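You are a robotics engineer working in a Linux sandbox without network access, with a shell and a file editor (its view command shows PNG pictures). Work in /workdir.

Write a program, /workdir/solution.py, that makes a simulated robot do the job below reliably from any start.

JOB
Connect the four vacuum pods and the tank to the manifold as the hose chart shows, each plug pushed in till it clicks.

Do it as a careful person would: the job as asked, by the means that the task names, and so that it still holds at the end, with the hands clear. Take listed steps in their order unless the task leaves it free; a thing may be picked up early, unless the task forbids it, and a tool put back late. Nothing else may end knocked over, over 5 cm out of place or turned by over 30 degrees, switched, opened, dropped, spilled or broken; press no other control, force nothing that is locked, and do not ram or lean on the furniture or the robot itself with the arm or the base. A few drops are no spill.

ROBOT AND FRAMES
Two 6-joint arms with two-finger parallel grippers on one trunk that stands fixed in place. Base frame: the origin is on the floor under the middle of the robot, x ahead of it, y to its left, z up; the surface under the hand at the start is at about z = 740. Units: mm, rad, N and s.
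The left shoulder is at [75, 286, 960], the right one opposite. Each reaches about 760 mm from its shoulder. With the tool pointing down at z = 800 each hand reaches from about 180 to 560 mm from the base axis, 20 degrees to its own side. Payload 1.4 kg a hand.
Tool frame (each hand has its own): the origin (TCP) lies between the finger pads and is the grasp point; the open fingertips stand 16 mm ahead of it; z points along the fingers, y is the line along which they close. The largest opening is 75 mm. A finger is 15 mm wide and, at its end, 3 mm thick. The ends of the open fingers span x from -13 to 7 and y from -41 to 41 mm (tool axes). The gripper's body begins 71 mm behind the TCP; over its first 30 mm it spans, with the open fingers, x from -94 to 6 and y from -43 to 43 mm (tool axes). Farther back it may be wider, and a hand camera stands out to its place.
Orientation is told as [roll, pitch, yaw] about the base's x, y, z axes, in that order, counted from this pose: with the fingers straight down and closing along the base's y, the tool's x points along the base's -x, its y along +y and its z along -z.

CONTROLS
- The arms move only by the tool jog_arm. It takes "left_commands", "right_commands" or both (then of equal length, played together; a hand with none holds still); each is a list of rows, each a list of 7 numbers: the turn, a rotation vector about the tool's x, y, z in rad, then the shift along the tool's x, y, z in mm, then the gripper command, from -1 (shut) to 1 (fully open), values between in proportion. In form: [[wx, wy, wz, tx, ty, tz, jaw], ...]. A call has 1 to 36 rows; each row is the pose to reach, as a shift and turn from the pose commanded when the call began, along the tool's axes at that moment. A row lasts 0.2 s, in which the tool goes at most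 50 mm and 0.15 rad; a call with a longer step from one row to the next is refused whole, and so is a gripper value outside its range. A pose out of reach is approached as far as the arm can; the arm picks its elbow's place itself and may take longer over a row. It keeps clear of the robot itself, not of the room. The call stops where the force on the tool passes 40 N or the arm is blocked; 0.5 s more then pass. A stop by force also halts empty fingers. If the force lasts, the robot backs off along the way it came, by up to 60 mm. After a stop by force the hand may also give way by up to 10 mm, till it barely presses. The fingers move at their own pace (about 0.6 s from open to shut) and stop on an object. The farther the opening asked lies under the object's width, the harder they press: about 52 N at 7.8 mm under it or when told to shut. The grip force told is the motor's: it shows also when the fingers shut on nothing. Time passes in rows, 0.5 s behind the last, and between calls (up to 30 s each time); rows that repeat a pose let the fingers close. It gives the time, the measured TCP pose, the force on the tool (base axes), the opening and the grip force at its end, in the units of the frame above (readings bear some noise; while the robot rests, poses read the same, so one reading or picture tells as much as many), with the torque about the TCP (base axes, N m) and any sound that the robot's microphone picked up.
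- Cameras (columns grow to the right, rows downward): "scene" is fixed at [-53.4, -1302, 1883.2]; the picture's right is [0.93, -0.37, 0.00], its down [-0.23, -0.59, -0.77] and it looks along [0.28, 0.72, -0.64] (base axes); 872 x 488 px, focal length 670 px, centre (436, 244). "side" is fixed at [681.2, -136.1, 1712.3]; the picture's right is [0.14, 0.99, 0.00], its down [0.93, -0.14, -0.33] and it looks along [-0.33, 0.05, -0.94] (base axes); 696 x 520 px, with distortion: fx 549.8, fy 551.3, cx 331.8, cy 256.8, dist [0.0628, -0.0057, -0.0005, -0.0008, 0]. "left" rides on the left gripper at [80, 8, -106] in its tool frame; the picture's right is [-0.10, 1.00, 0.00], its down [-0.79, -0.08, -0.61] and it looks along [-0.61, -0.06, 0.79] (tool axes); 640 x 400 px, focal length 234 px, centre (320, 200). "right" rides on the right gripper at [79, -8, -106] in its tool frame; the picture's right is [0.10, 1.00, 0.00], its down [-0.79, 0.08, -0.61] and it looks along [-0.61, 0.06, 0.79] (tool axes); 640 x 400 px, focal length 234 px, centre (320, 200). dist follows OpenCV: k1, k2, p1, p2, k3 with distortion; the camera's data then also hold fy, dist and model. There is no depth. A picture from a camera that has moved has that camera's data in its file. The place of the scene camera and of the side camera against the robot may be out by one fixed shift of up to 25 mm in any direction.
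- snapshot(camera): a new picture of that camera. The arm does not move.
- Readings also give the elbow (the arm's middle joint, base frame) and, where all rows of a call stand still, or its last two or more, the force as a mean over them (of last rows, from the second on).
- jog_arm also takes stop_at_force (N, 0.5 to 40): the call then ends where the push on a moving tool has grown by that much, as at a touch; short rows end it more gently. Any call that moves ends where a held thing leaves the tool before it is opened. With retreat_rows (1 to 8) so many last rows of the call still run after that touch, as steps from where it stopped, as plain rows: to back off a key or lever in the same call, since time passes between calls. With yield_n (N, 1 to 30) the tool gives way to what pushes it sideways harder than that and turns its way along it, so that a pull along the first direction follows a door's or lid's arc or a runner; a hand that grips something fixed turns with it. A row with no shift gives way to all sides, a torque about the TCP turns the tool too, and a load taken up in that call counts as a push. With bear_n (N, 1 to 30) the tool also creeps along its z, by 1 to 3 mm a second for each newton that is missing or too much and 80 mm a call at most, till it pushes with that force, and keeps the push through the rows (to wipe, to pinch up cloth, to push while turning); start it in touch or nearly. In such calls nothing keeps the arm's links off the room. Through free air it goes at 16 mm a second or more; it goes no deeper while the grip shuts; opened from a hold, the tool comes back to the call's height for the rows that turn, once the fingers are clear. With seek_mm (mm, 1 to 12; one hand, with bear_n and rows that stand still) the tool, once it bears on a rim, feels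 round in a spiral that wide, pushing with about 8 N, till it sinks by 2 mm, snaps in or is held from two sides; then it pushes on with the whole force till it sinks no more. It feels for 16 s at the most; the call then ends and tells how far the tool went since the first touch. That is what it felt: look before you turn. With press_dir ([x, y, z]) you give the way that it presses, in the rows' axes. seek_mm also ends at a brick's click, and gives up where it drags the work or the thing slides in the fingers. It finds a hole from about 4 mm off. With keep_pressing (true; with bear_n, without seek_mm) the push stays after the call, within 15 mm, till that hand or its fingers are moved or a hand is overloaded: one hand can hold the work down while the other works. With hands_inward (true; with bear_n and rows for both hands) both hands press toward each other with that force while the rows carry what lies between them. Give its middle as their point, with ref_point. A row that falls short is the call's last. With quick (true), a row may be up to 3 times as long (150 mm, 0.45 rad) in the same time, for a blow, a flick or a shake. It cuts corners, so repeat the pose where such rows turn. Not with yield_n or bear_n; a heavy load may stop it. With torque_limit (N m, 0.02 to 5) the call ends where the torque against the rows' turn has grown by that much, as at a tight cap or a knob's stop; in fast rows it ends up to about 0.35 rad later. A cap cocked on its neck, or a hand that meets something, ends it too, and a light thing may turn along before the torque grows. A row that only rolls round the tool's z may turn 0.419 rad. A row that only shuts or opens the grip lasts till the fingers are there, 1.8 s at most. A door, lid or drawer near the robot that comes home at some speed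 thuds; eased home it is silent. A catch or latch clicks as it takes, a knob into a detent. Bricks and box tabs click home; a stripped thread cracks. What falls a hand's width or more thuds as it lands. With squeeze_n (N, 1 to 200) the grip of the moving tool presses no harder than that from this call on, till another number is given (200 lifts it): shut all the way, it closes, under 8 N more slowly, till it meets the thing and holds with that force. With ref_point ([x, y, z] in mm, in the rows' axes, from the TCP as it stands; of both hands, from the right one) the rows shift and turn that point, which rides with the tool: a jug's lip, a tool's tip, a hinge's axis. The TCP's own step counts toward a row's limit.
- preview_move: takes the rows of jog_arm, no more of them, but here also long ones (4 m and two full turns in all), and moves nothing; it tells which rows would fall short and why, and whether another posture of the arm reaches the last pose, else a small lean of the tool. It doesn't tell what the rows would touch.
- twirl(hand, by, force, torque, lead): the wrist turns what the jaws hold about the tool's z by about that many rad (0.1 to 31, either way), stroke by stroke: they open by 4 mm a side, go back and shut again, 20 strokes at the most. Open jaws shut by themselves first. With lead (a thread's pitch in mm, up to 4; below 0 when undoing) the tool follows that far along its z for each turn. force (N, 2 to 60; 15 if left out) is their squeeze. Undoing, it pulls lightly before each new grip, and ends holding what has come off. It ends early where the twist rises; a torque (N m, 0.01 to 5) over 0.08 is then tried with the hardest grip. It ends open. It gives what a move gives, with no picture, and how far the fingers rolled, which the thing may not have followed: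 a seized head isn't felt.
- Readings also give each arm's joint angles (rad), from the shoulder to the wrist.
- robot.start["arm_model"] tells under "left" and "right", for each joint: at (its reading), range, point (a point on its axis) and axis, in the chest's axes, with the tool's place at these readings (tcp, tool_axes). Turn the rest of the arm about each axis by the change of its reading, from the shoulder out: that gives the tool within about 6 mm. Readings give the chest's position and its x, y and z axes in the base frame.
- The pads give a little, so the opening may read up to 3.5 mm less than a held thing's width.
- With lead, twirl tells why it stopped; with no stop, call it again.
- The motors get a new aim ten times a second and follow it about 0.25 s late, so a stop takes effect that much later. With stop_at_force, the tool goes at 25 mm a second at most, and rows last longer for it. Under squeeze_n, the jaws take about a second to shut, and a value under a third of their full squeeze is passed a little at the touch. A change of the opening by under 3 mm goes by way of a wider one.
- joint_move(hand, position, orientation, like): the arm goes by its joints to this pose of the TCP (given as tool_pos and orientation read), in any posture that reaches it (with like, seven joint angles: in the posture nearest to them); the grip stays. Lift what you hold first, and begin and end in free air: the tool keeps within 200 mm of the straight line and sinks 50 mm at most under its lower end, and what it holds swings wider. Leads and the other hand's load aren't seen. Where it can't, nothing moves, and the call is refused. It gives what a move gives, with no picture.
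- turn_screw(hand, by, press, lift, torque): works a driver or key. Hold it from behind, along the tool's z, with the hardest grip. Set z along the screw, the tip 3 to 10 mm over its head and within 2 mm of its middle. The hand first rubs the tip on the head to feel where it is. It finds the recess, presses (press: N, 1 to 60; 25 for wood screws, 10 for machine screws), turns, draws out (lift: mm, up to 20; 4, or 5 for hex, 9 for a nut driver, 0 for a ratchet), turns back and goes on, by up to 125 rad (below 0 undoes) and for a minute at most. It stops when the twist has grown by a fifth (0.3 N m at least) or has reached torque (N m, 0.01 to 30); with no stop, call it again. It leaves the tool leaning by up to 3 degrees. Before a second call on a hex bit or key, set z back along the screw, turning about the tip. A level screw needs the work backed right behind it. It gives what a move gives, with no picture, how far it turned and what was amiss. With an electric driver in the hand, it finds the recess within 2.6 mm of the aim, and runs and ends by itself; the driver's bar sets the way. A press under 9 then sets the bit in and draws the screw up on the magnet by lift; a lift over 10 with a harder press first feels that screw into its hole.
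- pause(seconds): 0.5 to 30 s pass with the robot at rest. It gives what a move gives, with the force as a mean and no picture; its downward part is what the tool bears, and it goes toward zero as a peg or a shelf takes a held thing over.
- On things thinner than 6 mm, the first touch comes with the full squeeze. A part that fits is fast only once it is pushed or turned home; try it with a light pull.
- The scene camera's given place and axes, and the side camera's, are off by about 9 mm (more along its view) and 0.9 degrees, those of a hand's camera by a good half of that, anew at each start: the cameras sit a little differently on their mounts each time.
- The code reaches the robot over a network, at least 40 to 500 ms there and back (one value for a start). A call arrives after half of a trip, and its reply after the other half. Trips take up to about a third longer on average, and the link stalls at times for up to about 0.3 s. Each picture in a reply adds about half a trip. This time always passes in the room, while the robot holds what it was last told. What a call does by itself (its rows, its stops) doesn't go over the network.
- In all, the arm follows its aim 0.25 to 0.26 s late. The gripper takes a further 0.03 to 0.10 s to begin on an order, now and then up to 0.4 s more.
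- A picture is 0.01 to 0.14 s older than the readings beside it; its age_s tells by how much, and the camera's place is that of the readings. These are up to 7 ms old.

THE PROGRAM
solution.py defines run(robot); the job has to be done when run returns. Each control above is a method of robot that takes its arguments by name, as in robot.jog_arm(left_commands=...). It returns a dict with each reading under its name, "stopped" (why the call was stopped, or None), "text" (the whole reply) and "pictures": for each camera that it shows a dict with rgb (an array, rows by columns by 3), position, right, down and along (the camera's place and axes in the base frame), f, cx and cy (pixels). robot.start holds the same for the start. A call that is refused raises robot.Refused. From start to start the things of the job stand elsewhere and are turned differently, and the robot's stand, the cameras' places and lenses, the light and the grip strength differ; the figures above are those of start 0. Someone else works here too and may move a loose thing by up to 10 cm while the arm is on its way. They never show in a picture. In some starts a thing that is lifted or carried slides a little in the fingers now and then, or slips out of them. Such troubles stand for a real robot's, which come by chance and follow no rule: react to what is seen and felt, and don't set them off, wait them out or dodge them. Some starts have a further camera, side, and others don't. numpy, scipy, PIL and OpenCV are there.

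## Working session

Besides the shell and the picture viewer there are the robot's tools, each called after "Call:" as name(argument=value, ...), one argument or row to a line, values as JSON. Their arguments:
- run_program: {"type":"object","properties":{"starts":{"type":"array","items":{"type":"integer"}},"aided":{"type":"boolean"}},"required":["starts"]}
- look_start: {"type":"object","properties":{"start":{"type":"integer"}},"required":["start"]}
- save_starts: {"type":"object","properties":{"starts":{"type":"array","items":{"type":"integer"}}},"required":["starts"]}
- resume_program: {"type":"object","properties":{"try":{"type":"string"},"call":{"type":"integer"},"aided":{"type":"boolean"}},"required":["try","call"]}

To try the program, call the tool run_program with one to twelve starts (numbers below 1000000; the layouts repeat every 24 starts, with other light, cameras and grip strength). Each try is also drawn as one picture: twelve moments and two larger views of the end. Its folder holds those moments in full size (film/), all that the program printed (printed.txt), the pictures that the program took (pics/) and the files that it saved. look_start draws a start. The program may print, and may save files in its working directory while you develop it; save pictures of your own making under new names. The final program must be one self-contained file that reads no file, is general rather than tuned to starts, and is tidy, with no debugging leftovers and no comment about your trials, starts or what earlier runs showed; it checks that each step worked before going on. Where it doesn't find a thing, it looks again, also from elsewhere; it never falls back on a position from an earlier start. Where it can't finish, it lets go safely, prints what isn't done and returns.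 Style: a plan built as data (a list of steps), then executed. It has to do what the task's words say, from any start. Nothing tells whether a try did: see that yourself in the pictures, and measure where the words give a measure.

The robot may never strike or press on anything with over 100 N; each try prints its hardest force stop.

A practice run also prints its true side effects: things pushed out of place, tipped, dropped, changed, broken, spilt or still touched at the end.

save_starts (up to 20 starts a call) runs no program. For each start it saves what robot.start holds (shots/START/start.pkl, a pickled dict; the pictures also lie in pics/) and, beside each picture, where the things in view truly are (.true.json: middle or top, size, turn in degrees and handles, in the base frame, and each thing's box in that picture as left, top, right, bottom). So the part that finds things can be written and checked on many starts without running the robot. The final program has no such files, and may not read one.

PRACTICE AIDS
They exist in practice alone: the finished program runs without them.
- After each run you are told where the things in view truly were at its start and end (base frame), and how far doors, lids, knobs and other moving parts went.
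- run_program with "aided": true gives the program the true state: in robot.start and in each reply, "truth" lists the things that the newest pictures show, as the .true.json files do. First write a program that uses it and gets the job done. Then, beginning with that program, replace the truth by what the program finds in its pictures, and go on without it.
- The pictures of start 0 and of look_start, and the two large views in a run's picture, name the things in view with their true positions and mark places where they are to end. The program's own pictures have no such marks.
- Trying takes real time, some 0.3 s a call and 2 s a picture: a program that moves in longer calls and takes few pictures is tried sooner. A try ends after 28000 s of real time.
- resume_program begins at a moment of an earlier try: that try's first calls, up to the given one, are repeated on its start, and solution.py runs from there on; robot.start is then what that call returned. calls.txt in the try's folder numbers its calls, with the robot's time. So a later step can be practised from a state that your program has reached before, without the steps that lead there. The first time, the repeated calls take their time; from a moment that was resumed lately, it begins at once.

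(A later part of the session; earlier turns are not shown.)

```bash
cd /workdir && cat src/g_body.py src/h_grasp.py src/f_chart.py
```

```text
# ---------------------------------------------------------------- moving and looking

# A pose is [x, y, z, yaw, tilt, roll] of the TCP, where it truly is according to the map.


def pose_at(place, yaw=0.0, tilt=0.0, roll=0.0):
    return np.r_[place, yaw, tilt, roll]


def shifted(pose, by):
    return pose + np.r_[by, 0, 0, 0]


class Body:
    """Both arms, steered by the map's corrections to their readings."""

    def __init__(self, robot):
        self.robot, self.map = robot, Map()
        self.arms = [Arm(robot.start, side) for side in SIDES]
        self.heard = ""
        self.short = []  # arms for which the last call was out of reach

    def take(self, reply):
        self.heard += str(reply.get("heard") or "")
        self.short = [arm for arm in self.arms if f"{arm.side} hand out of reach" in reply["text"]]
        for arm in self.arms:
            arm.read(reply)

    def pose(self, arm, q=None):
        """The pose of the hand, now or at these joint readings."""
        place, axes = arm.chain.pose((arm.q if q is None else q) + self.map.offsets(arm.side))
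        return pose_at(place, *tool_angles(axes))

    def play(self, aims, holds=0):
        """Sends each arm through its aims; False if the robot stopped on the way."""
        aims = {arm: arm.in_steps(own) for arm, own in aims.items()}
        count = max(map(len, aims.values())) + holds
        for first in range(0, count, 36):
            parts = {arm: [own[min(k, len(own) - 1)] for k in range(first, min(first + 36, count))] for arm, own in aims.items()}
            try:
                reply = self.robot.jog_arm(**{f"{arm.side}_commands": arm.rows(part) for arm, part in parts.items()})
            except self.robot.Refused as refusal:  #D
                log("STOPPED refused", refusal)  #D
                return False  #D
            except self.robot.Refused:
                return False
            self.take(reply)
            for arm, part in parts.items():
                arm.told(part)
            halted = [arm for arm in parts if reply["stopped"] or arm in self.short]
            if halted: log("STOPPED", reply["stopped"] or [(k, v) for k, v in reply.items() if "out of reach" in k], [self.pose(arm) for arm in aims])  #D
            for arm in halted:
                arm.aim, arm.slack = arm.q, np.zeros(6)
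            if halted:
                return False
        return True

    def course(self, arm, waypoints, pace):
        """Joint readings along straight lines through the poses, slowing down at the end."""
        offsets = self.map.offsets(arm.side)
        poses = np.array([self.pose(arm), *waypoints])
        legs = np.diff(poses, axis=0)
        marks = np.r_[0, np.cumsum(np.maximum(np.linalg.norm(legs[:, :3], axis=1) / pace,
                                              np.linalg.norm(legs[:, 3:], axis=1) / 0.12) + 1e-6)]
        times = marks[-1] - np.r_[np.arange(0.4, marks[-1] - 0.2)[::-1], 0]
        postures = [arm.q + offsets]
        for time in times:
            pose = np.array([np.interp(time, marks, column) for column in poses.T])
            postures.append(arm.chain.angles(pose[:3], tool_axes(*pose[3:]), postures[-1])[0])
        return [q - offsets for q in postures[1:]]

    def travel(self, routes, pace=40.0, holds=2):
        """Takes each arm through its poses; True if all have got to the last one."""
        moved = self.play({arm: arm.lead(self.course(arm, route, pace)) for arm, route in routes.items()}, holds)
        if max(np.linalg.norm(self.miss(arm, route[-1])) for arm, route in routes.items()) > 12: log("MISS", [(arm.side, route[-1], self.miss(arm, route[-1])) for arm, route in routes.items()])  #D
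        return moved and all(np.linalg.norm(self.miss(arm, route[-1])) < 25 for arm, route in routes.items())

    def go(self, arm, *waypoints, pace=25.0, holds=1):
        there = self.travel({arm: waypoints}, pace, holds)
        if arm in self.short:
            arm.refused.append(waypoints[-1])
        return there

    def miss(self, arm, pose):
        return (self.pose(arm) - pose)[:3]

    def grip(self, arm, opening):
        arm.opening = opening
        self.play({arm: [arm.aim]})
        return arm.gap

    def snapshot(self, arm):
        return View(self.robot.snapshot(camera=arm.side)["pictures"][arm.side], arm)

    def look(self, arm, ports=()):
        view = self.snapshot(arm)
        view.ports = self.map.see(view, list(ports))
        keep_view(view, self)  #D
        return view
# ---------------------------------------------------------------- ways to take a plug

AHEAD = 12.0  # a held plug's middle lies this far before the TCP
LEAN = np.radians(35)
TANK_LEAN = np.radians(42)  # keeps the fingers' roots off the tank
FIXTURES = [(PORTS[name], half_width, height) for name, half_width, height in (
    ("POD 1", 36, 60), ("POD 2", 36, 60), ("C", 114, 60), ("POD 3", 36, 60), ("POD 4", 36, 60), ("TANK", 38, 145))]
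# The robot's trunk and shoulders, as boxes with middles and half sizes.
TRUNK = [((0, 0, 826), (157, 427, 23)), ((0, 0, 750), (138, 427, 50)),
         *(((0, y, z), half) for y in (-300, 300) for z, half in ((950, (89, 35, 140)), (1030, (115, 22, 60))))]
GUARD = 12.0  # the robot keeps the hand's outline so far from them
CAMERA_BOX = np.array([(x, y, z) for x in (-30, 0, 30) for y in (-22, 22) for z in (0, -21, -42)], float)
HOVER = 80.0
ROLLS = (0, 0.3, -0.3)


def holding(place, axes, tilt):
    """The pose of a hand that holds a plug lying so, with the fingertips just clear of the bench."""
    above = FINGERTIP[0] * abs(np.sin(tilt)) + FINGERTIP[2] * np.cos(tilt) - PLUG[2] + 1
    return pose_at(place + axes @ [-AHEAD * min(1, tilt / LEAN), 0, above], *tool_angles(axes @ tool_axes(0, tilt)))


def overhang(held):
    """How much farther ahead than it should a plug sits in the fingers."""
    return held.place @ held.axes[:, 0] - AHEAD


def hand_points(arm, pose, opening):
    levels = np.minimum(FINGER + [0, opening / 2, 0], [np.inf, PALM_HALF_WIDTH, np.inf]).reshape(-1, 4, 3)
    finger = np.vstack([np.linspace(a, b, 5).reshape(-1, 3) for a, b in zip(levels, levels[1:])])
    points = np.vstack([finger, finger * [1, -1, 1], PALM, arm.camera_place + CAMERA_BOX @ arm.camera_axes.T])
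    return pose[:3] + points @ tool_axes(*pose[3:]).T


def hand_outline(opening):
    """Points, in the tool's frame, along those edges of the hand that come nearest to the trunk."""
    finger = np.array([(4, 0.5, 16), (5, 6.5, -16), (4, 18.5, -42), (4, 22.5, -62), (-90, 23.5, -64), (-52, 19.5, -43), (4, 0.5, 16)])
    palm, camera = [(6, 43, -71), (-94, 43, -71)], [(39, 22, -126), (82, 8, -102), (101, 11, -125)]
    points = np.vstack([np.linspace(line[:-1], line[1:], 5).reshape(-1, 3) for line in (finger + [0, opening / 2, 0], palm, camera)])
    return np.vstack([points, points * [1, -1, 1]])


def distance_to(boxes, points):
    middles, halves = np.array(boxes).transpose(1, 0, 2)
    return (np.abs(points[:, None] - middles) - halves).max(2).min()


def clearance(row, points):
    """How far the points keep from the fixtures, the plugs in them and what stands behind."""
    local = (points - row.port("C")) @ euler(0, 0, row.yaw) + (PORT_HEIGHT - TABLE) * UP
    boxes = [((40, y, height / 2), (40, half_width, height / 2)) for y, half_width, height in FIXTURES]
    boxes += [((-25, PORTS[name], PORT_HEIGHT - TABLE), (25, 8, 8)) for name in row.filled]
    boxes += [((330, 0, 140), (200, 900, 140))]
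    return distance_to(boxes, local)


def attainable(row, arm, pose, opening):
    """Whether the robot will take the hand to the pose. It guards its trunk by its readings, not by the map."""
    edges = hand_outline(opening)
    if any(np.abs(pose - other)[:3].max() < 12 and np.abs(pose - other)[3:].max() < 0.1 for other in arm.refused):
        return False
    q = arm.chain.posture(pose) if distance_to(TRUNK, pose[:3] + edges @ tool_axes(*pose[3:]).T) > 2 else None
    if q is None:
        return False
    place, axes = arm.chain.pose(q - row.offsets(arm.side))
    return distance_to(TRUNK, place + edges @ axes.T) > GUARD


class Grasp(namedtuple("Grasp", "arm tilt skew roll backward")):
    """How an arm takes a plug. Where skew or roll differ from zero, the fingers turn the plug."""

    @property
    def opening(self):
        return 28 + 20 * abs(self.skew) + 8 * abs(self.roll)

    @property
    def cost(self):
        return 5 * abs(self.skew) + 8 * abs(self.roll)

    def pose(self, plug, height=0.0):
        """The pose for taking the plug, or the one from which the fingers come down on it by that height."""
        dip = min(plug.dip, max(self.tilt, 0)) if plug.dip > 0.1 and not self.backward else 0
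        axes = euler(self.roll, dip, plug.yaw + self.skew + np.pi * self.backward)
        return holding(plug.place + (height + 8 * abs(self.roll)) * axes[:, 2], axes, self.tilt)


class Rake(namedtuple("Rake", "arm tilt beyond")):
    """How an arm sets its open fingers down between the robot and a hose that lies too near to be gripped."""

    opening = 28

    def pose(self, piece, height=0.0):
        slant = (self.opening / 2 + 2) * abs(piece.axes[0, 0] / piece.axes[1, 0])
        x = piece.place[0] - self.beyond - slant - height * np.tan(self.tilt)
        return pose_at([x, piece.place[1], TABLE + 20 + height], tilt=self.tilt)


def suits(row, grasp, thing, margin):
    """Whether the hand can come down on the thing, keeping that margin from all that stands fast."""
    return (clearance(row, hand_points(grasp.arm, grasp.pose(thing), grasp.opening)) > margin
            and all(attainable(row, grasp.arm, grasp.pose(thing, height), grasp.opening) for height in (0, HOVER, 28)))


def find_grasp(row, grasps, thing, margin=4.0):
    return next((grasp for grasp in grasps if suits(row, grasp, thing, margin)), None)


def lean_for(port):
    return TANK_LEAN if port == "TANK" else LEAN


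def plugging_grasps(arms, row, port):
    """The grasps with which a plug can go into the port, the plainest and nearest first."""
    place, axes = row.port(port), euler(0, 0, row.yaw)
    poses = [holding(place + axes @ offset, axes, lean_for(port)) for offset in ([-80, 0, 40], [-65, 0, 0], [35, 0, 0])]
    able = [arm for arm in arms if all(arm.chain.posture(pose) is not None for pose in poses)]
    grasps = [Grasp(arm, lean_for(port), skew, roll, False)
              for arm in able for skew in (0, 0.2, -0.2, 0.42, -0.42) for roll in ROLLS]
    return sorted(grasps, key=lambda grasp: (grasp.cost, -SIDES[grasp.arm.side] * place[1]))


def nearest_first(arms, thing):
    return sorted(arms, key=lambda arm: -SIDES[arm.side] * thing.place[1])


def moving_grasps(arms, thing):
    """The grasps with which a plug or a piece of hose can be laid elsewhere; the rolled ones are for those near the robot."""
    return [Grasp(arm, tilt, 0, roll, backward)
            for roll in ROLLS for tilt in (0.15, 0.5, -0.2) for backward in (False, True) for arm in nearest_first(arms, thing)]


def akin(grasp, thing):
    """A moving grasp, and those to fall back on if the thing lies a little differently."""
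    return [grasp] + [other for other in moving_grasps([grasp.arm], thing) if other.backward == grasp.backward]


def rakes(arms, piece):
    return [Rake(arm, tilt, beyond) for beyond in (13, 8, 4) for tilt in (-0.35, -0.5) for arm in nearest_first(arms, piece)]
# ---------------------------------------------------------------- the hose chart


def read_chart(view):
    """Counts the readings of the chart: the colours of the ten lines, in the order of PORTS.

    A cut just under the drawn fixtures crosses every line once, so all cuts are tried.
    """
    readings = Counter()
    height, width = view.value.shape
    for slope in np.arange(-24, 25, 1.5):
        rgb = cv2.warpAffine(view.rgb, cv2.getRotationMatrix2D((width / 2, height / 4), slope, 1), (width, height * 2 // 3))
        rgb = cv2.blur(rgb, (1, 2))
        paper = cv2.morphologyEx(rgb, cv2.MORPH_CLOSE, np.ones((1, 9)))
        tint = rgb / np.maximum(paper, 0.05)
        ink = 1 - tint.min(2)
        lines = (ink == cv2.dilate(ink, np.ones((1, 5)))) & (ink > 0.13) & (paper.min(2) > 0.5)
        for row in np.nonzero(lines.sum(1) >= len(PORTS))[0]:
            columns = np.nonzero(lines[row])[0][::-1]
            tints = sum(tint[row, np.clip(columns + k, 0, width - 1)] for k in (-1, 0, 1)) / 3
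            hue, saturation, value = cv2.cvtColor(tints[None], cv2.COLOR_RGB2HSV)[0].T
            nearest = np.abs((hue[:, None] - [*HUES.values()] + 180) % 360 - 180).argmin(1)
            colours = np.where(saturation * value < 0.5 * (1 - value), COLOURS.index("black"), nearest)
            for first in range(len(columns) - len(PORTS) + 1):
                found, gaps = colours[first:first + len(PORTS)], -np.diff(columns[first:first + len(PORTS)])
                inner, outer = found[2:7], np.r_[found[:2], found[7:]]
                if len(set(inner)) == len(set(outer)) == len(COLOURS) and gaps[2:6].max() < np.r_[gaps[:2], gaps[6:]].min():
                    readings[tuple(COLOURS[k] for k in found)] += 1
    return readings
```

```bash
cd /workdir && cat src/i_bench.py; cat dbg.py; cat q.sh raw.sh
```

```text
# ---------------------------------------------------------------- what lies on the bench

Step = namedtuple("Step", "colour port other_port")
# What to do next for a step: "connect" the thing, or "shift" or "rake" it `by` x, y, z and yaw, in one of the grasps.
Move = namedtuple("Move", "cost step action thing grasps by")

SHIFT_COST = 4.0
PIECE_COST = 5.0
BENCH_DEPTH = 305.0  # from the row to the near edge


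def outward(step):
    """Whether the step's port is the left (1) or the right (-1) one of its hose."""
    return np.sign(PORTS[step.port] - PORTS[step.other_port])


def seated_plug(row, colour, port):
    return Plug(colour, row.port(port) - (PLUG[0] + 1.5) * row.inward, euler(0, 0, row.yaw), 1)


def loose_plugs(row, view, colour, near=None):
    """The plugs of a colour that the view shows lying on the bench."""
    seats = np.reshape([seated_plug(row, colour, port).place for port in row.filled], (-1, 3))

    def wanted(places):
        in_port = (np.linalg.norm(np.cross(seats - view.place, unit(places - view.place)[:, None]), axis=2) < 14).any(1)
        on_bench = (-BENCH_DEPTH < row.depth(places)) & (row.depth(places) < 0)
        return on_bench & ~in_port & (near is None or np.linalg.norm(places - near.place, axis=1) < 45)

    return spot_plugs(view, colour, wanted, near)


def moved(thing, by, pivot):
    """The thing as it lies after a shift and a turn about the pivot."""
    swing = euler(0, 0, by[3])
    return thing._replace(place=pivot + by[:3] + swing @ (thing.place - pivot), axes=swing @ thing.axes)


class Bench:
    """The loose plugs that some views show, and the moves that they allow."""

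    def __init__(self, row, grasps, arms, failures):
        self.row, self.grasps, self.arms, self.failures = row, grasps, arms, failures
        self.views, self.plugs = [], []

    def add(self, view, colours):
        self.views.append(view)
        self.plugs += [plug for colour in colours for plug in loose_plugs(self.row, view, colour) if plug.fit > CREDIBLE]

    def vacant(self, colour, port):
        """Whether most views show no plug of this colour in the port."""
        seat = seated_plug(self.row, colour, port)
        spines = seat.at(np.array([[(x, y, 3) for x in range(-8, 9, 4)] for y in range(-6, 7, 3)]))
        shows = np.array([np.minimum(view.at(view.ink(colour), spines) / FAINT[colour], 1).mean(1).max()
                          for view in self.views if np.linalg.norm(view.place - seat.place) < 420])
        return np.sum(shows < 0.9) > np.sum(shows >= 0.9)

    def end(self, colour, side):
        """The left or right plug of a loose hose."""
        def leftness(plug):
            return np.sin(plug.yaw) + (plug.place[1] - self.row.port("D")[1]) / 800

        plugs = sorted((plug for plug in self.plugs if plug.colour == colour), key=lambda plug: -plug.fit)
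        middles = [(leftness(plug) + leftness(plugs[0])) / 2 for plug in plugs
                   if plug.fit > 0.65 and np.linalg.norm(plug.place - plugs[0].place) > 30]
        middle = min(middles, key=abs, default=0)
        return next((plug for plug in plugs if side * (leftness(plug) - middle) > 0), None)

    def ends(self, step):
        """The plug that belongs in the step's port and the hose's other plug; None for one not seen."""
        if step.other_port not in self.row.filled:
            return self.end(step.colour, outward(step)), self.end(step.colour, -outward(step))
        other = seated_plug(self.row, step.colour, step.other_port)
        plugs = [plug for plug in self.plugs if plug.colour == step.colour and np.linalg.norm(plug.place - other.place) < HOSE_LENGTH + 50]
        return max(plugs, key=lambda plug: plug.fit, default=None), other

    def distance(self, colour):
        """How far a loose hose lies from the row; an end that doesn't show may lie on the fixtures."""
        return np.mean([-self.row.depth(plug.place) if plug else 0 for plug in (self.end(colour, -1), self.end(colour, 1))])

    def slack_cost(self, step):
        """A plug brought near to a loose other end pushes the hose about, perhaps off the bench."""
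        other, inner = self.ends(step)[1], step.port in MANIFOLD
        if step.other_port in self.row.filled:
            return 0.0
        if not other:
            return 20.0 * inner
        awkward = inner and not find_grasp(self.row, self.grasps[step.other_port], other)
        spare = max(0, 450 - np.linalg.norm(other.place - self.row.port(step.port)))
        return spare / 30 * (1 + max(0, 340 - other.place[0]) / 30) + 8 * awkward

    def trouble(self, thing):
        """The cost of what may hinder the fingers at a thing: other hoses, and whatever did so before."""
        failed = sum(type(other) is type(thing) and other.colour == thing.colour and np.linalg.norm(other.place - thing.place) < 40
                     for other in self.failures)
        held = thing.at([-4, 0, 0])
        beside = [np.cross(self.row.inward, held - self.row.port(port))[2] for port in self.row.filled]
        under_hose = -self.row.depth(held) < 110 and min(np.abs(beside), default=np.inf) < 22
        return (80 if isinstance(thing, Piece) else 40) * clutter(self.views, thing) + 5 * failed + 6 * under_hose

    def plugging(self, step, limit):
        """The move that takes the step's plug straight to its port, if there is one below the limit."""
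        plug = self.ends(step)[0]
        grasp = find_grasp(self.row, self.grasps[step.port], plug)
        cost = grasp.cost + self.trouble(plug) + self.slack_cost(step) if grasp else np.inf
        if cost >= limit:
            return None
        return Move(cost, step, "connect", plug, [other for other in self.grasps[step.port] if other.arm is grasp.arm], None)

    def pieces(self, end, length):
        """Plain pieces of the hose behind a plug, each with its distance from the plug."""
        path = follow_hose(self.views, end, length)
        path = path[:np.cumsum(path[:, 4] - 0.25).argmax() + 1]
        return [(28 + 8.0 * k, Piece(end.colour, np.r_[path[k, :2], LYING], euler(0, 0, path[k, 3] + np.pi), 1))
                for k in range(2, len(path) - 1, 2) if path[k - 2:k + 2, 4].min() > 0.45]

    def landings(self, step, plug, hold):
        """Shifts of the hold that leave the plug lying well, each with its cost and the plug as it will lie."""
        other = self.ends(step)[1]
        twists = (0, 0.8, -0.8) if hold is plug and abs(plug.yaw) > 2 else (0,)
        for ahead, aside, twist in product(range(-90, 301, 30), range(-150, 151, 30), twists):
            # A hose drawn aside by its end turns that way.
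            by = np.r_[hold.axes @ [ahead, aside, 0], np.arctan(1.2 * aside / (220 + max(ahead, 0))) + twist]
            laid = moved(plug, by, hold.place)
            if np.hypot(ahead, aside) < 55 or laid.place[0] < 270 or self.row.depth(laid.place) > -55 or abs(laid.place[1]) > 490:
                continue
            span, old_span = (np.linalg.norm(end.place - other.place) if other else 0 for end in (laid, plug))
            if step.other_port in self.row.filled and span > max(old_span - 10, 400):
                continue
            pushing = max(-ahead, 0) * (step.other_port not in self.row.filled)
            yield abs(ahead) / 120 + abs(aside) / 70 + 2 * abs(twist) + pushing / 40, by, laid

    def shifting(self, step, limit):
        """The cheapest move, below the limit, that brings the step's plug where it can be taken."""
        plug, plain = self.ends(step)[0], [grasp for grasp in self.grasps[step.port] if not grasp.cost]
        base = SHIFT_COST + self.slack_cost(step)
        pieces = self.pieces(plug, 180 if step.other_port in self.row.filled else 260)
        holds = [(self.trouble(plug), plug)] + [(PIECE_COST + way / 80 + self.trouble(piece), piece) for way, piece in pieces]
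        best = None
        for cost, hold in sorted(holds, key=lambda hold: hold[0]):
            grasps = [grasp for grasp in moving_grasps(self.arms, hold) if base + cost < limit and suits(self.row, grasp, hold, 6)]
            landings = [(extra + self.trouble(laid) / 2, by, laid) for extra, by, laid in self.landings(step, plug, hold)] if grasps else []
            for extra, by, laid in sorted(landings, key=lambda landing: landing[0]):
                if base + cost + extra >= limit:
                    break
                grasp = find_grasp(self.row, plain, laid, 15) and find_grasp(self.row, grasps, moved(hold, by, hold.place), 8)
                if grasp:
                    limit = base + cost + extra
                    best = Move(limit, step, "shift", hold, akin(grasp, hold), by)
        return best

    def raking(self, step, limit):
        """The cheapest move, below the limit, that rakes the step's plug away from the robot."""
        plug = self.ends(step)[0]
        pieces = [(SHIFT_COST + 2 + way / 40 + self.trouble(piece) + self.slack_cost(step), piece)
                  for way, piece in self.pieces(plug, 130) if abs(piece.axes[1, 0]) > 0.75] if plug.place[0] < 215 else []
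        for cost, piece in sorted(pieces, key=lambda hold: hold[0]):
            rake = cost < limit and find_grasp(self.row, rakes(self.arms, piece), piece, 2)
            if rake:
                return Move(cost, step, "rake", piece, rakes([rake.arm], piece), np.r_[260 - plug.place[0], 0, 0, 0])
        return None

    def drawing(self, step, limit):
        """The cheapest move, below the limit, that draws a hose back so that its hidden plug may come to light."""
        other = self.ends(step)[1]
        pieces = [(2 * SHIFT_COST + PIECE_COST + (HOSE_LENGTH - way) / 80 + self.trouble(piece), way, piece)
                  for way, piece in self.pieces(other, HOSE_LENGTH) if way > 200] if other else []
        for cost, way, piece in sorted(pieces, key=lambda hold: hold[0]):
            by = np.r_[min(60 + (HOSE_LENGTH - way) / 3, 140) * piece.axes[:, 0], 0]
            by[0] = np.clip(by[0], 280 - piece.place[0], -90 - self.row.depth(piece.place))
            for grasp in moving_grasps(self.arms, piece) if cost < limit else []:
                if all(suits(self.row, grasp, lying, 8) for lying in (piece, moved(piece, by, piece.place))):
                    return Move(cost, step, "shift", piece, akin(grasp, piece), by)
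        return None

    def best_move(self, step, limit):
        """The cheapest move for a step, if one costs less than the limit."""
        best = None
        for way in (self.plugging, self.raking, self.shifting) if self.ends(step)[0] else ():
            best = way(step, best.cost if best else limit) or best
            if best and best.cost <= SHIFT_COST + 1:
                break
        return best or self.drawing(step, limit)

    def resting_place(self, move, grasp):
        """Where a plug that won't go in can be put down without pushing its hose toward the edge."""
        port, yaw = self.row.port(move.step.port), wrap(move.thing.yaw)
        spots = [move.thing._replace(place=np.r_[port[:2] + [-back, aside], LYING], axes=euler(0, 0, part * yaw))
                 for part in (0.8, 0.4) for back in (70, 100) for aside in np.sign(yaw) * np.array([30, 60, 0, 90])]
        spots = [spot for spot in sorted(spots, key=lambda spot: round(self.trouble(spot))) if suits(self.row, grasp, spot, 8)]
        return (spots + [move.thing])[0]
"""dev only hooks, imported by the debug build"""
import pickle,sys,os,time,numpy as np,cv2
from rec import Rec
np.set_printoptions(suppress=True,linewidth=220,precision=1,floatmode='fixed',legacy='1.25')
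G={}
def begin(robot):
    r=Rec(robot);G['r']=r;G['v']=open('views.pkl','wb')
    if 'arm_model' not in r.start:
        st=pickle.load(open('/workdir/shots/0/start.pkl','rb'));s=dict(r.pause(seconds=.5));s['arm_model']=st['arm_model'];s['pictures']={}
        for k in('left','right'): s['pictures'][k]=r.snapshot(camera=k)['pictures'][k]
        r.start=s
    return r
def log(*a):
    r=G.get('r')
    if r: print('%d %.0f'%(r.n,r.t),*[('%.2f'%x if isinstance(x,float) else x) for x in a])
def show(p):
    if p is None: return 'None'
    return '%s %s yaw %.1f pitch %.1f fit %.2f'%(p.colour,p.place,np.degrees(p.yaw),np.degrees(np.arcsin(p.axes[2,0])),p.fit)
def true(p):
    r=G.get('r');place=p.place if hasattr(p,'place') else p[:3]
    T=[t for t in (r.truth or []) if 'plug' in t['name'] and (not hasattr(p,'colour') or p.colour in t['name'])]
    if not T: return ''
    t=min(T,key=lambda t:np.linalg.norm(np.array(t['centre'])-place));c=np.array(t['centre'])
    if not hasattr(p,'colour') and 'row' in G:
        d=c-[*G['row'],772];d[1]-=min((320,215,90,45,0,-45,-90,-195,-295,-395),key=lambda y:abs(y-d[1]));d[0]+=22
        return 'REL %d %d %d t%s'%(*d,t['tilt'])
    return 'TRUE %d %d %d t%s'%(*c,t['tilt'])
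def keep_view(v,body):
    r=G['r'];a=v.arm;x,y=body.map.state[36:38]
    G['row']=(min((420,470,520),key=lambda k:abs(k-x)),min((-125,-75,-25,25,75,125),key=lambda k:abs(k-y+x*body.map.yaw)))
    pickle.dump(dict(n=r.n,side=a.side,q=v.q,gap=v.gap,place=v.place,axes=v.axes,tool_place=v.tool_place,tool_axes=v.tool_axes,white=a.white,state=body.map.state.copy(),cov=body.map.cov.copy(),
      camera_place=a.camera_place,camera_axes=a.camera_axes,ports=v.ports,f=v.focus,c=v.centre+.5,truth=r.truth,filled=set(body.map.filled),rgb=cv2.imencode('.png',np.clip(v.rgb*a.white+.5,0,255).astype(np.uint8))[1]),G['v']);G['v'].flush()

def unseated(m):
    r=G['r'];x,y=G['row'];o=[]
    P={"POD 1": 320, "POD 2": 215, "A": 90, "B": 45, "C": 0, "D": -45, "IN": -90,"POD 3": -195, "POD 4": -295, "TANK": -395}
    for t in r.truth or []:
        if 'plug' not in t['name']: continue
        c=t['centre']
        for p in m.filled:
            if abs(c[1]-y-P[p])<5 and abs(c[2]-771)<6 and x-30<c[0]<x-15.5: o.append('%s dx%d'%(p,c[0]-x+22))
        if c[2]<735: o.append('%s z%d'%(t['name'].split()[0],c[2]))
    return 'OUT '+' '.join(o) if o else ''
sh s.sh "$@" | sed -E 's/ x[89],[-0-9]+,[-0-9]+,t[0-9]+//g; s/ \|[0-9]+!? -?[0-9]+ -?[0-9]+ -?[0-9]+ t[0-9]+ SNAP/ OK/' | cut -c1-${W:-150}
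awk -v a=$2 -v b=$3 '$1>=a && $1<=b' runs/$(echo $1 | sed 's,/,_start,')/log.txt | sed -E 's/array//g; s/  +/ /g; s/ pitch 0.0 fit 1.00//' | cut -c1-${W:-230}
```

```bash
cd /workdir && cat src/e_plug.py
```

```text
# ---------------------------------------------------------------- plugs

PLUG = np.array([13.2, 7.05, 7.05])  # half sizes of a plug's body; its x points along the pin
PIN_TIP = 22.8
FERRULE = 5.4  # radius of the metal cone behind the body
ROUNDING = 2.0
LYING = TABLE + 7.4
HOSE_LEVEL = TABLE + 5
HOSE_LENGTH = 480.0
CREDIBLE = 0.57  # a bare hose is seldom more like a plug than this
CORNERS = np.array([(x, y, z) for x in (-1, 1) for y in (-1, 1) for z in (-1, 1)]) * (PLUG - ROUNDING)
# Points by which a plug is known: on its flanks and ends, along body and ferrule, and where its hose may run.
RIM = np.array([(x, y, 0) for y in (-5, 5) for x in (-10, -5, 0, 5, 10)] + [(x, y, 0) for x in (11.2, -11.2) for y in (-4.5, 0, 4.5)])
RIM_NORMALS = np.repeat([(0, -1, 0), (0, 1, 0), (1, 0, 0), (-1, 0, 0)], [5, 5, 3, 3], axis=0)
SPINE = np.array([(x, 0, 3) for x in (-8, -4, 0, 4, 8, -16.5, -18.5)])
TRAIL = np.array([(x, y, -2) for y in np.linspace(-16, 16, 9) for x in (-28, -35, -42)])
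KINKS = np.linspace(-1.6, 1.6, 13)
ROOTS = np.array([[[(-21 - way * np.cos(kink + curl * way), aside + way * np.sin(kink + curl * way), -1.5) for way in range(4, 25, 5)]
                   for curl in (-0.018, 0, 0.018) for aside in (-2.5, 0, 2.5)] for kink in KINKS])


class Plug(namedtuple("Plug", "colour place axes fit")):
    """A plug's pose, and the part of its outline that the pictures bear out."""

    @property
    def yaw(self):
        return np.arctan2(self.axes[1, 0], self.axes[0, 0])

    @property
    def dip(self):
        return -np.arcsin(self.axes[2, 0])

    @property
    def tip(self):
        return self.at([PIN_TIP, 0, 0])

    def at(self, offsets):
        return self.place + offsets @ self.axes.T


class Piece(Plug):
    """A short piece of a hose; its x points along the hose toward the end in question."""


def outline(eye, place, axes):
    """Points along a plug's outline as seen from the eye, and the outward normals there."""
    corners, sight = place + CORNERS @ axes.T, unit(place - eye)
    across = unit(np.cross(sight, [0.3, 0.5, 0.8]))
    local = (corners - eye) @ np.array([across, np.cross(sight, across), sight]).T
    hull = corners[cv2.convexHull((1000 * local[:, :2] / local[:, 2:]).astype(np.float32), returnPoints=False).ravel()]
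    points, normals = [], []
    for a, b in zip(hull, np.roll(hull, -1, axis=0)):
        normal = np.cross(unit(a - eye), b - a)
        count = int(np.linalg.norm(normal) / 1.2) + 1
        normal = unit(normal + 1e-9) * np.sign(normal @ (a - place))
        points.append(a + np.outer((np.arange(count) + 0.5) / count, b - a) + ROUNDING * normal)
        normals.append(np.tile(normal, (count, 1)))
    points, normals = np.vstack(points), np.vstack(normals)
    rear = place - PLUG[0] * axes[:, 0]
    behind, aside, above = (eye - rear) @ axes
    if behind > 0:
        return points, normals
    # Seen from behind, the ferrule hides a part of the outline, and its rim takes that part's place.
    ferrule = rear - np.outer([0, 4, 8, 12], axes[:, 0])
    free = np.linalg.norm(np.cross(points[:, None] - ferrule, sight), axis=2).min(1) > FERRULE + 0.5
    arc = np.arctan2(above, aside) + np.linspace(-1, 1, 10)
    radial = np.c_[0 * arc, np.cos(arc), np.sin(arc)] @ axes.T
    inward = unit(np.cross(np.cross(axes[:, 0], radial), sight))
    return np.vstack([points[free], rear + FERRULE * radial]), np.vstack([normals[free], -inward * np.sign(inward @ axes[:, 0])[:, None]])


def edge_offsets(view, colour, points, normals, span):
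    """How far outward the colour's edge lies from each outline point, and whether it shows."""
    steps = np.linspace(-span, span, 25)
    share = view.at(view.share(colour), points[:, None] + normals[:, None] * steps[:, None])
    crossing = (share[:, :-1] >= 0.5) & (share[:, 1:] < 0.5)
    rows = np.arange(len(points))
    nearest = np.argmin(np.where(crossing, np.abs(steps[:-1] + steps[1:]), np.inf), axis=1)
    found = crossing[rows, nearest]
    inner, outer = share[rows, nearest], share[rows, nearest + 1]
    offsets = steps[nearest] + (steps[1] - steps[0]) * (inner - 0.5) / np.where(found, inner - outer, 1)
    return np.where(found, offsets, 0), found, np.isfinite(share[:, 12])


def fit_plug(views, guess, spread, spans=(7, 6, 4, 3, 2.5, 2, 2, 2)):
    """Fits a plug's outline to the views, as placed for the last of them.

    `spread` tells how far the guess may be out: shift and turn in the guess's own axes.
    Further unknowns are the blur's widening of the outline and a shift of each earlier view.
    """
    weights = np.r_[spread, 0.3, [1.0] * 3 * (len(views) - 1)] ** -2.0
    unknown = np.zeros(len(weights))
    for span in spans:
        place, axes = guess.place + guess.axes @ unknown[:3], guess.axes @ turn(unknown[3:6])
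        normal, gradient, agreed, shown = np.diag(weights), -weights * unknown, 0, 0
        for k, view in enumerate(reversed(views)):
            shift = slice(4 + 3 * k, 7 + 3 * k)
            centre = place + (unknown[shift] if k else 0)
            pixel = np.linalg.norm(centre - view.place) / view.focus
            points, normals = outline(view.place, centre, axes)
            offsets, found, visible = edge_offsets(view, guess.colour, points + normals * pixel * unknown[6], normals, span)
            slopes = np.zeros((len(points), len(unknown)))
            slopes[:, :3], slopes[:, 3:6] = normals @ guess.axes, np.cross(points - centre, normals) @ guess.axes
            slopes[:, 6] = pixel
            if k:
                slopes[:, shift] = normals
            trust = found / (1 + (offsets / (span / 5)) ** 2) / (span / 3 * max(pixel, 0.7)) ** 2
            normal += slopes.T @ (slopes * trust[:, None])
            gradient += slopes.T @ (trust * offsets)
            agreed += np.sum(found & (np.abs(offsets) < max(0.8, 0.8 * pixel)))
            shown += max(visible.sum(), 20)
        unknown += np.linalg.solve(normal, gradient)
    return Plug(guess.colour, guess.place + guess.axes @ unknown[:3], guess.axes @ turn(unknown[3:6]), agreed / shown)


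def fit_lying(high, low, plug):
    """Fits a plug to two views. Its hose or another one may hold it off the bench, all of it or its rear end."""
    sight = (high.place - plug.place) / (high.place - plug.place)[2]
    fits = []
    for height, dip in ((0, 0), (6, 0), (12, 0), (3, 0.2), (5, 0.35), (7, 0.5)):
        guess = plug._replace(place=plug.place + height * sight, axes=plug.axes @ euler(0, dip, 0))
        fit = fit_plug([high, low], guess, [10, 10, 4, 0.2, 0.04 + 0.1 * dip, 0.2])
        fits.append((fit.fit - 0.005 * abs(fit.place[2] - LYING - PLUG[0] * dip) - 0.08 * (dip > 0), fit))
    return max(fits, key=lambda fit: fit[0])[1]


def fit_rear(view, held):
    """Shifts a held plug, which shows from behind, so that its ferrule's rim fits the view."""
    arc = np.linspace(0, np.pi, 14)
    rim = np.c_[0 * arc, np.cos(arc), np.sin(arc)]
    pale = np.minimum(view.rgb.min(2), 0.4) if held.colour == "black" else (1 - view.saturation) * np.minimum(3.3 * view.value, 0.4)
    spread = np.array([3.0, 0.5, 1.3])
    grid = np.stack(np.meshgrid(*[np.linspace(-1, 1, n) for n in (13, 5, 13)]), -1).reshape(-1, 3) * spread
    best = np.zeros(3)
    for reach, width in ((4.5, 0.9), (1.5, 0.7), (0.6, 0.6), (0.2, 0.6)):
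        trials = best + reach * grid
        inner, outer = (view.in_hand(pale, held.at(trials[:, None] + radius * rim - [PLUG[0], 0, 0]))
                        for radius in (FERRULE - width, FERRULE + width))
        steps = np.nan_to_num((inner - outer) / (inner + outer + 0.3)).mean(1)
        score = steps / max(steps.max(), 0.03) - 0.04 * np.log1p((trials / spread) ** 2).sum(1)
        best = trials[score.argmax()]
    return held._replace(place=held.at(best), fit=steps[score.argmax()])


def fit_nose(views, held):
    """Pitches a held plug about its rear end, till its nose is at the first edge beyond its top face."""
    rear, eye = held.at([-PLUG[0], 0, 0]), views[-1].eye
    over = unit(np.cross(unit((held.place - eye) @ held.axes) * [1, 0, 1], [0, 1, 0]))
    nose = np.outer(np.linspace(-4, 4, 7), [0, 1, 0]) + (PLUG - ROUNDING) * [1, 0, 1] + ROUNDING * over + [PLUG[0], 0, 0]
    over = held.axes @ over
    pitches = np.radians(np.arange(-25, 25, 0.25))
    turns = held.axes @ Rotation.from_rotvec(np.outer(-pitches, [0, 1, 0])).as_matrix()
    lines = rear + nose @ turns.transpose(0, 2, 1)
    top = (unit(lines[:, 3] - eye) - unit(held.at(PLUG * [-1, 0, 1]) - eye)) @ over > 0.0165
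    pitches, turns, lines = pitches[top], turns[top], lines[top]
    before, beyond = (np.array([view.in_hand(view.rgb, lines + side * 0.7 * over) for view in views]) for side in (-1, 1))
    changes = np.median((beyond - before) / (np.linalg.norm(beyond + before, axis=-1, keepdims=True) + 0.5), axis=2)
    shading = np.clip(np.median(changes[:, :16], axis=1, keepdims=True), -0.025, 0.025)
    steps = np.sqrt(np.mean(np.sum((changes - shading) ** 2, axis=2), axis=0))
    earlier = np.r_[np.zeros(12), np.maximum.accumulate(steps)[:-12]]
    best = np.argmax(np.log(steps + 0.02) - 1.5 * np.log(np.maximum(earlier, 0.025)) - 0.4 * np.log1p((pitches / 0.06) ** 2))
    return Plug(held.colour, rear + PLUG[0] * turns[best, :, 0], turns[best], min(held.fit, steps[best]))


def fit_held(views, held):
    """The pose, in the tool's frame, of the plug between the fingers, from the views since it last slid."""
    fits = [fit_rear(view, held) for view in views]
    sights = [unit(fit.at([-PLUG[0], 0, 0]) - views[-1].eye) for fit in fits]
    same = [k for k, sight in enumerate(sights) if np.linalg.norm(sight - sights[-1]) < 0.003]
    rear = fits[-1]._replace(place=np.mean([fits[k].place for k in same], axis=0))
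    return fit_nose([views[k] for k in same], rear)._replace(fit=rear.fit)


def hose_shows(views, colour, points, yaws):
    """How well a hose through each point, running at its yaw, fits the views: 1 at best."""
    sides = np.stack([-np.sin(yaws), np.cos(yaws), 0 * yaws], -1)[..., None, :] * np.array([-8.5, -2, 0, 2, 8.5])[:, None]
    ridges = [view.at(view.ink(colour), points[..., None, :] + sides) @ [-0.5, 0.3, 0.4, 0.3, -0.5] for view in views]
    ridge = np.maximum(np.nan_to_num(np.fmax.reduce(ridges), nan=0.03), 0)
    return ridge / (ridge + 0.08)


def follow_hose(views, plug, length, step=8.0):
    """The likeliest course of a plug's hose as rows of x, y, z, yaw and how well it shows."""
    bends = np.array([-0.22, -0.08, 0, 0.08, 0.22])
    start = plug.place - (PLUG[0] + 7) * plug.axes[:, 0]
    paths, scores = np.r_[start[:2], HOSE_LEVEL, plug.yaw + np.pi, 0][None, None], np.zeros(1)
    for _ in range(int(length / step)):
        yaws, scores = (paths[:, -1, 3:4] + bends).ravel(), (scores[:, None] - 3 * bends ** 2).ravel()
        paths = np.repeat(paths, len(bends), axis=0)
        ends = paths[:, -1, :3] + step * np.c_[np.cos(yaws), np.sin(yaws), 0 * yaws]
        shows = hose_shows(views, plug.colour, ends, yaws)
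        order = np.argsort(-scores - shows)
        best = order[np.sort(np.unique(np.c_[ends[order] // 3, yaws[order] // 0.2], axis=0, return_index=True)[1])[:150]]
        paths, scores = np.concatenate([paths, np.c_[ends, yaws, shows][:, None]], axis=1)[best], (scores + shows)[best]
    return paths[0, 1:]


def find_hose(view, piece):
    """The piece of hose that lies nearest to where one was expected, or None."""
    aside, yaws = (grid.ravel() for grid in np.meshgrid(np.arange(-40.0, 41), piece.yaw + np.linspace(-0.5, 0.5, 11)))
    middles = np.r_[piece.place[:2], HOSE_LEVEL] + np.outer(aside, piece.axes[:, 1])
    points = middles[:, None] + np.c_[np.cos(yaws), np.sin(yaws), 0 * yaws][:, None] * np.linspace(-16, 16, 7)[:, None]
    shows = hose_shows([view], piece.colour, points, np.repeat(yaws[:, None], 7, axis=1)).mean(1)
    best = np.argmax(shows - 0.005 * np.abs(aside))
    return Piece(piece.colour, np.r_[middles[best, :2], LYING], euler(0, 0, yaws[best]), shows[best]) if shows[best] > 0.4 else None


def likeness(view, colour, places, yaw):
    """How like the view a plug at each place, pointing at this yaw, would be: about 0.8 at best."""
    axes, sights = euler(0, 0, yaw), unit(places - view.place)[:, None]
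    normals = RIM_NORMALS @ axes.T
    far = np.sum(normals * sights, axis=2, keepdims=True)  # far edges show at the top, near ones at the bottom
    rim, normals = RIM @ axes.T + 5 * np.sign(far) * UP, unit(normals - far * sights)
    offsets = [rim, rim + 5.5 * normals, *(np.tile(part @ axes.T, (len(places), 1, 1)) for part in (SPINE, TRAIL))]
    seen = np.nan_to_num(view.at(view.layers(colour), places[:, None] + np.hstack(offsets)), nan=-1.0).transpose(2, 0, 1)
    inside, outside, body, ferrule, trail = np.split(seen, np.cumsum([len(RIM), len(RIM), 5, 2]), axis=2)
    level = np.maximum(np.sort(body[0])[:, -2, None], 1.5 * FAINT[colour])

    def step(inner, outer):
        """By how much the colour falls off; where something else is in the way, that tells little."""
        fall = np.clip((inner[0] - np.maximum(outer[0], 0)) / level, -0.3, 0.85)
        return fall + np.maximum(inner[1], np.abs(outer[1])) * (0.4 - fall) * np.where(fall > 0.4, 0.5, 1)

    right, left, nose, shoulders = (part.mean(1) for part in np.split(step(inside, outside), [5, 10, 13], axis=1))
    rays = np.split(trail, 9, axis=2)
    hose = np.max([step(rays[k], [np.maximum(rays[k - 2][0], rays[k + 2][0]), 0]).mean(1) for k in range(2, 7)], axis=0)
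    rear = np.maximum(shoulders, step(body[..., :1], ferrule).max(1))
    parts = [np.minimum(right, left), (right + left) / 2, nose, rear, step(body, [0, 0]).mean(1), hose]
    return np.dot([0.12, 0.32, 0.28, 0.1, 0.08, 0.1], parts) - 0.04 * (colour == "black")  # shadows are black too


def rooted(view, plug):
    """How plainly a hose leaves from the plug's rear end, from 0 to 1."""
    ink, others = np.moveaxis(view.at(view.layers(plug.colour), plug.at(ROOTS)), -1, 0)
    shows = np.nan_to_num(np.maximum(np.minimum(ink / FAINT[plug.colour], 1), 0.3 * others), nan=0.3)
    return np.max(0.75 * shows.mean(2) + 0.25 * shows.min(2) - 0.15 * np.abs(KINKS)[:, None])


def spot_plugs(view, colour, wanted, expected):
    """The likeliest plugs of a colour that lie on the bench, at places for which `wanted` holds."""
    grid = np.stack(np.meshgrid(np.arange(162.0, 600, 4), np.arange(-600.0, 600, 4), [LYING]), -1)[:, :, 0]
    inked = cv2.blur(np.nan_to_num(view.at(view.ink(colour), grid)), (3, 3)) > 0.75 * FAINT[colour]
    places = grid[inked & (np.linalg.norm(grid - view.place, axis=2) < 480)]
    places = places[wanted(places)]
    if not len(places):
        return []
    yaws = np.arange(-9, 9) * np.pi / 9
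    scores = np.array([likeness(view, colour, places, yaw) for yaw in yaws])
    if expected:
        scores -= 0.15 * np.sin(yaws - expected.yaw)[:, None] ** 2
    plugs = []
    while scores.max() > 0.38 and len(plugs) < 3:
        yaw, place = (values[k] for values, k in zip((yaws, places), np.unravel_index(scores.argmax(), scores.shape)))
        scores[:, np.linalg.norm(places - place, axis=1) < 30] = 0
        near = place + list(product(range(-3, 4), range(-3, 4), [0]))
        ways = []
        for flip in (0, np.pi):
            fine = {trial: likeness(view, colour, near, trial) for trial in yaw + flip + np.linspace(-0.24, 0.24, 7)}
            best = max(fine, key=lambda trial: fine[trial].max())
            ways.append(Plug(colour, near[fine[best].argmax()], euler(0, 0, best), fine[best].max()))
        roots = np.array([rooted(view, way) for way in ways])
        fits = np.array([way.fit for way in ways])
        # Where a hose leaves from both ends, this is more likely a part of the hose.
        plugs.append(ways[np.argmax(fits + roots)]._replace(fit=fits.max() - 0.2 * max(roots.min() - 0.2, 0)))
    return plugs


def crowding(views, colour, points):
    """The part of the points at which all views show a hose of another colour; mere shadows don't count."""
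    return np.any([np.fmin.reduce([view.at(view.share(other), points) for view in views]) > (0.85 if other == "black" else 0.6)
                   for other in COLOURS if other != colour], axis=0).mean()


def clutter(views, plug):
    """The part of the fingers' room on and beside a plug that other hoses take up."""
    room = np.array([[(x, y, 12 if abs(y) < 8 else 4) for y in range(-18, 19, 2)] for x in range(-14, 9, 2)])
    return crowding(views, plug.colour, np.r_[plug.place[:2], TABLE] + room @ euler(0, 0, plug.yaw).T)


def snared(view, held):
    """Whether the top of a held plug fails to show, as when another hose is caught between the fingers."""
    top = held.at(np.array([[(x, y, PLUG[2]) for x in np.linspace(-12, 4, 7)] for y in np.linspace(-5.5, 5.5, 12)]))
    hue, saturation, value = cv2.split(cv2.cvtColor(np.nan_to_num(view.in_hand(view.rgb, top)), cv2.COLOR_RGB2HSV))
    if held.colour == "black":
        foreign = (saturation > 0.4) & (saturation * value > 0.05)
    else:
        astray = np.abs(wrap(np.radians(hue - HUES[held.colour])))
        foreign = saturation * np.cos(np.minimum(1.5 * astray, np.pi)) < 0.45 * FAINT[held.colour]
    return np.sort(foreign.mean(0))[2] > 0.2
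```

```bash
cd /workdir && cat > t64.py <<'EOF'
import glob,re,numpy as np
rows=[]
for f in sorted(glob.glob('runs/03[0-3]_start*/log.txt')):
    cur=None;pop=False
    for l in open(f):
        w=l.split()
        if len(w)<3: continue
        if w[2]=='slit': cur=dict(f=f,n=w[0],m=[],snap=False);rows.append(cur)
        if w[2]=='near' and cur is not None:
            v=[float(x) for x in re.findall(r'-?\d+\.\d*',l.split('[')[1].split(']')[0])];cur['m'].append(v)
        if w[2]=='push' and cur is not None and 'snap' in l: cur['snap']=True
R=[r for r in rows if len(r['m'])==4]
print(len(R),sum(r['snap'] for r in R))
for r in R: r['w']=max(np.linalg.norm(m) for m in r['m'][:3])
for lo,hi in((0,1),(1,2),(2,3),(3,4),(4,6),(6,10),(10,100)):
    s=[r for r in R if lo<=r['w']<hi];print(lo,hi,len(s),sum(r['snap'] for r in s))
for r in R:
    if r['w']>4: print(r['f'],r['n'],r['snap'],r['m'])
EOF
python t64.py; cat edit.py; cat rec.py | head -60
```

```text
362 341
0 1 11 11
1 2 160 157
2 3 122 118
3 4 35 33
4 6 20 18
6 10 8 4
10 100 6 0
runs/030_start1/log.txt 488 False [[-4.9, -2.4, -2.4], [-0.1, -0.0, -0.7], [-4.4, -1.8, -1.8], [-11.1, -1.9, -4.9]]
runs/030_start1/log.txt 500 False [[-4.0, -2.3, -2.4], [-4.3, -1.3, -1.6], [-3.6, -2.4, -2.3], [-11.0, -2.2, -4.0]]
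runs/030_start1/log.txt 512 True [[-4.3, -3.0, -2.6], [-2.0, 0.4, -0.8], [-2.8, -1.6, -0.4], [-6.7, -1.9, -1.9]]
runs/030_start14/log.txt 418 False [[-4.9, 5.4, -3.1], [-2.4, 4.3, -0.7], [-3.0, 1.9, -1.3], [-10.5, 1.1, -2.9]]
runs/030_start14/log.txt 430 False [[-9.7, 7.7, -4.0], [-5.3, 4.3, -2.9], [-2.4, 1.5, -1.3], [-9.8, 1.6, -2.1]]
runs/030_start14/log.txt 442 False [[-10.0, 7.1, -4.0], [-4.9, 2.7, -2.0], [-2.4, 2.3, -0.5], [-8.2, 1.5, 1.0]]
runs/030_start14/log.txt 639 True [[-5.3, 3.4, -2.7], [-3.2, 3.3, -1.3], [0.4, 0.5, -0.0], [-2.2, -0.2, 1.1]]
runs/030_start27/log.txt 554 False [[-4.9, 18.0, -0.2], [0.5, 16.2, 1.8], [2.2, 9.0, 2.4], [-4.1, 5.6, 0.1]]
runs/030_start28/log.txt 41 True [[4.1, -1.6, 1.7], [-1.0, -0.1, 0.2], [0.4, 0.0, -0.0], [-2.9, 0.4, -1.4]]
runs/030_start28/log.txt 146 True [[-0.9, -0.6, 0.1], [-0.8, 1.3, -1.2], [2.9, -2.3, 1.7], [-2.2, 1.1, -1.8]]
runs/030_start3/log.txt 156 True [[1.3, 0.0, 2.4], [-3.3, 0.1, -3.3], [0.7, 0.2, 0.9], [-1.4, 0.5, -0.8]]
runs/030_start38/log.txt 104 False [[-13.7, -0.1, -9.3], [-18.8, 1.3, -13.0], [-22.5, 2.8, -13.9], [-14.5, -9.1, -8.7]]
runs/030_start38/log.txt 116 False [[-3.9, -0.2, -1.4], [-5.5, 0.0, -3.5], [-12.0, -0.2, -7.8], [-18.5, 1.0, -11.4]]
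runs/030_start38/log.txt 608 False [[-3.6, 5.0, -1.2], [-3.5, 4.4, -3.7], [-1.7, 2.3, -0.8], [-5.9, 1.3, -3.7]]
runs/030_start38/log.txt 620 False [[-7.3, 2.3, -4.3], [-4.7, 3.8, -3.5], [-3.2, 0.9, -2.3], [-5.8, 1.8, -2.8]]
runs/030_start38/log.txt 632 False [[-6.6, 3.5, -5.5], [-4.2, 4.0, -3.3], [-1.3, 1.8, -0.9], [-6.1, 1.9, -3.0]]
runs/030_start8/log.txt 62 True [[-1.2, 0.7, -0.9], [2.0, -1.9, 1.6], [-3.5, 2.6, -2.1], [-0.3, 0.7, 0.1]]
runs/030_start8/log.txt 228 True [[-1.9, -1.2, -0.2], [-2.2, -2.6, -2.4], [-1.3, -0.1, 0.4], [-3.1, -0.1, 0.7]]
runs/032_start38/log.txt 47 True [[-0.7, 1.0, -0.8], [-0.0, 0.5, -0.0], [3.2, 1.3, 2.3], [-1.4, -0.1, -0.4]]
runs/032_start38/log.txt 256 True [[-4.5, 3.6, -2.1], [-1.2, 4.6, -0.8], [-1.2, 0.8, -0.5], [0.1, 0.8, -1.0]]
runs/032_start51/log.txt 544 True [[-1.4, 1.0, 0.6], [-0.2, -0.3, -0.2], [1.9, -3.2, 2.1], [-2.7, 0.8, 0.3]]
runs/032_start53/log.txt 173 True [[-0.5, 1.1, -0.1], [-3.1, 3.4, -1.4], [-0.8, -1.0, 0.1], [-6.6, 1.9, 2.1]]
runs/032_start62/log.txt 337 True [[-4.8, 6.9, -4.9], [-0.9, 5.1, -0.5], [-2.8, 2.9, -2.2], [-0.4, -1.4, -0.1]]
runs/033_start1/log.txt 295 True [[-6.6, -1.7, -3.3], [-2.3, 0.3, -0.5], [0.7, 1.2, -0.6], [-0.1, 0.3, 1.0]]
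runs/033_start25/log.txt 307 True [[0.1, 4.1, 2.0], [-1.3, 0.4, -0.7], [0.1, 2.2, 0.4], [-0.5, -1.4, -0.7]]
runs/033_start27/log.txt 288 True [[-3.7, -2.3, -1.4], [2.0, -0.1, 0.8], [-0.3, 0.4, -1.5], [-1.4, -0.0, 0.3]]
runs/033_start3/log.txt 251 True [[-3.3, -2.7, -1.4], [-3.5, -3.0, -1.2], [-0.8, -1.0, -0.8], [-1.8, 0.3, -0.0]]
runs/033_start49/log.txt 276 True [[3.4, -2.0, 1.8], [-0.8, 0.1, -1.1], [-2.6, -0.1, -1.3], [-1.3, 0.2, -0.3]]
runs/033_start49/log.txt 301 True [[-2.6, -3.0, -0.7], [-2.2, -1.3, -1.3], [-0.9, -0.7, -0.6], [-3.6, -0.8, -0.0]]
runs/033_start51/log.txt 187 True [[-0.4, -2.7, -0.0], [-3.5, -2.1, 0.1], [-0.4, -0.5, -1.8], [-0.6, 0.0, 0.3]]
runs/033_start75/log.txt 42 True [[4.2, 0.8, 2.4], [-1.6, -0.3, -1.0], [0.6, 0.7, -0.4], [-0.9, 0.2, -0.9]]
runs/033_start75/log.txt 248 True [[-4.2, -1.9, -0.3], [-2.5, -1.7, -3.3], [-0.3, -1.0, -0.3], [-3.8, -0.7, 0.5]]
runs/033_start95/log.txt 276 False [[-13.4, 0.2, -6.0], [-19.6, 2.0, -12.4], [-25.2, -1.6, -15.1], [-31.3, -3.0, -16.8]]
runs/033_start95/log.txt 290 True [[-3.9, -0.3, -1.2], [-1.6, 0.1, -1.5], [0.3, -0.0, 1.4], [-4.3, -0.2, -2.4]]
def P(f): return f if '.' in f else f'/workdir/src/{f}.py'
def sub(f,a,b):
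    f=P(f);s=open(f).read();assert s.count(a)==1,(f,a,s.count(a));open(f,'w').write(s.replace(a,b))
def between(f,a,b,new):
    f=P(f);s=open(f).read();i=s.index(a);j=s.index(b,i+1) if b else len(s);open(f,'w').write(s[:i]+new+s[j:])
"""dev only: records every call with its reply"""
import pickle,sys,time,cv2,numpy as np
def pack(r,pics=True):
    r=dict(r);r['text']=r.get('text','')[:0]+'|'.join(l for l in r.get('text','').splitlines() if not l.startswith(('left_','right_','truth','chest')))[:900]
    r['pictures']={k:{**p,'rgb':cv2.imencode('.png',p['rgb'])[1] if pics else None} for k,p in r.get('pictures',{}).items() if k in('left','right')}
    return r
def unpack(r):
    r=dict(r);r['pictures']={k:{**p,'rgb':cv2.imdecode(p['rgb'],1)} for k,p in r['pictures'].items()};return r
class Rec:
    def __init__(s,robot):
        s.r=robot;s.start=robot.start;s.Refused=robot.Refused;s.f=open('rec.pkl','wb');s.n=0;s.last=robot.start;s.t=0;s.truth=None
        pickle.dump(('start',{},pack(robot.start)),s.f);sys.stdout=open('log.txt','w',1)
    def __getattr__(s,name):
        def f(**kw):
            r=getattr(s.r,name)(**kw);s.n+=1;s.last=r;s.t=r.get('t',s.t);s.truth=r.get('truth',s.truth);pickle.dump((name,kw,pack(r,False)),s.f);s.f.flush()
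            if r.get('heard'): print('%d %.0f'%(s.n,s.t),'HEARD',r['heard'])
            return r
        return f
def load(d,name='rec.pkl'):
    out=[];f=open(d+'/'+name,'rb')
    while True:
        try: out.append(pickle.load(f))
        except Exception: return out
```

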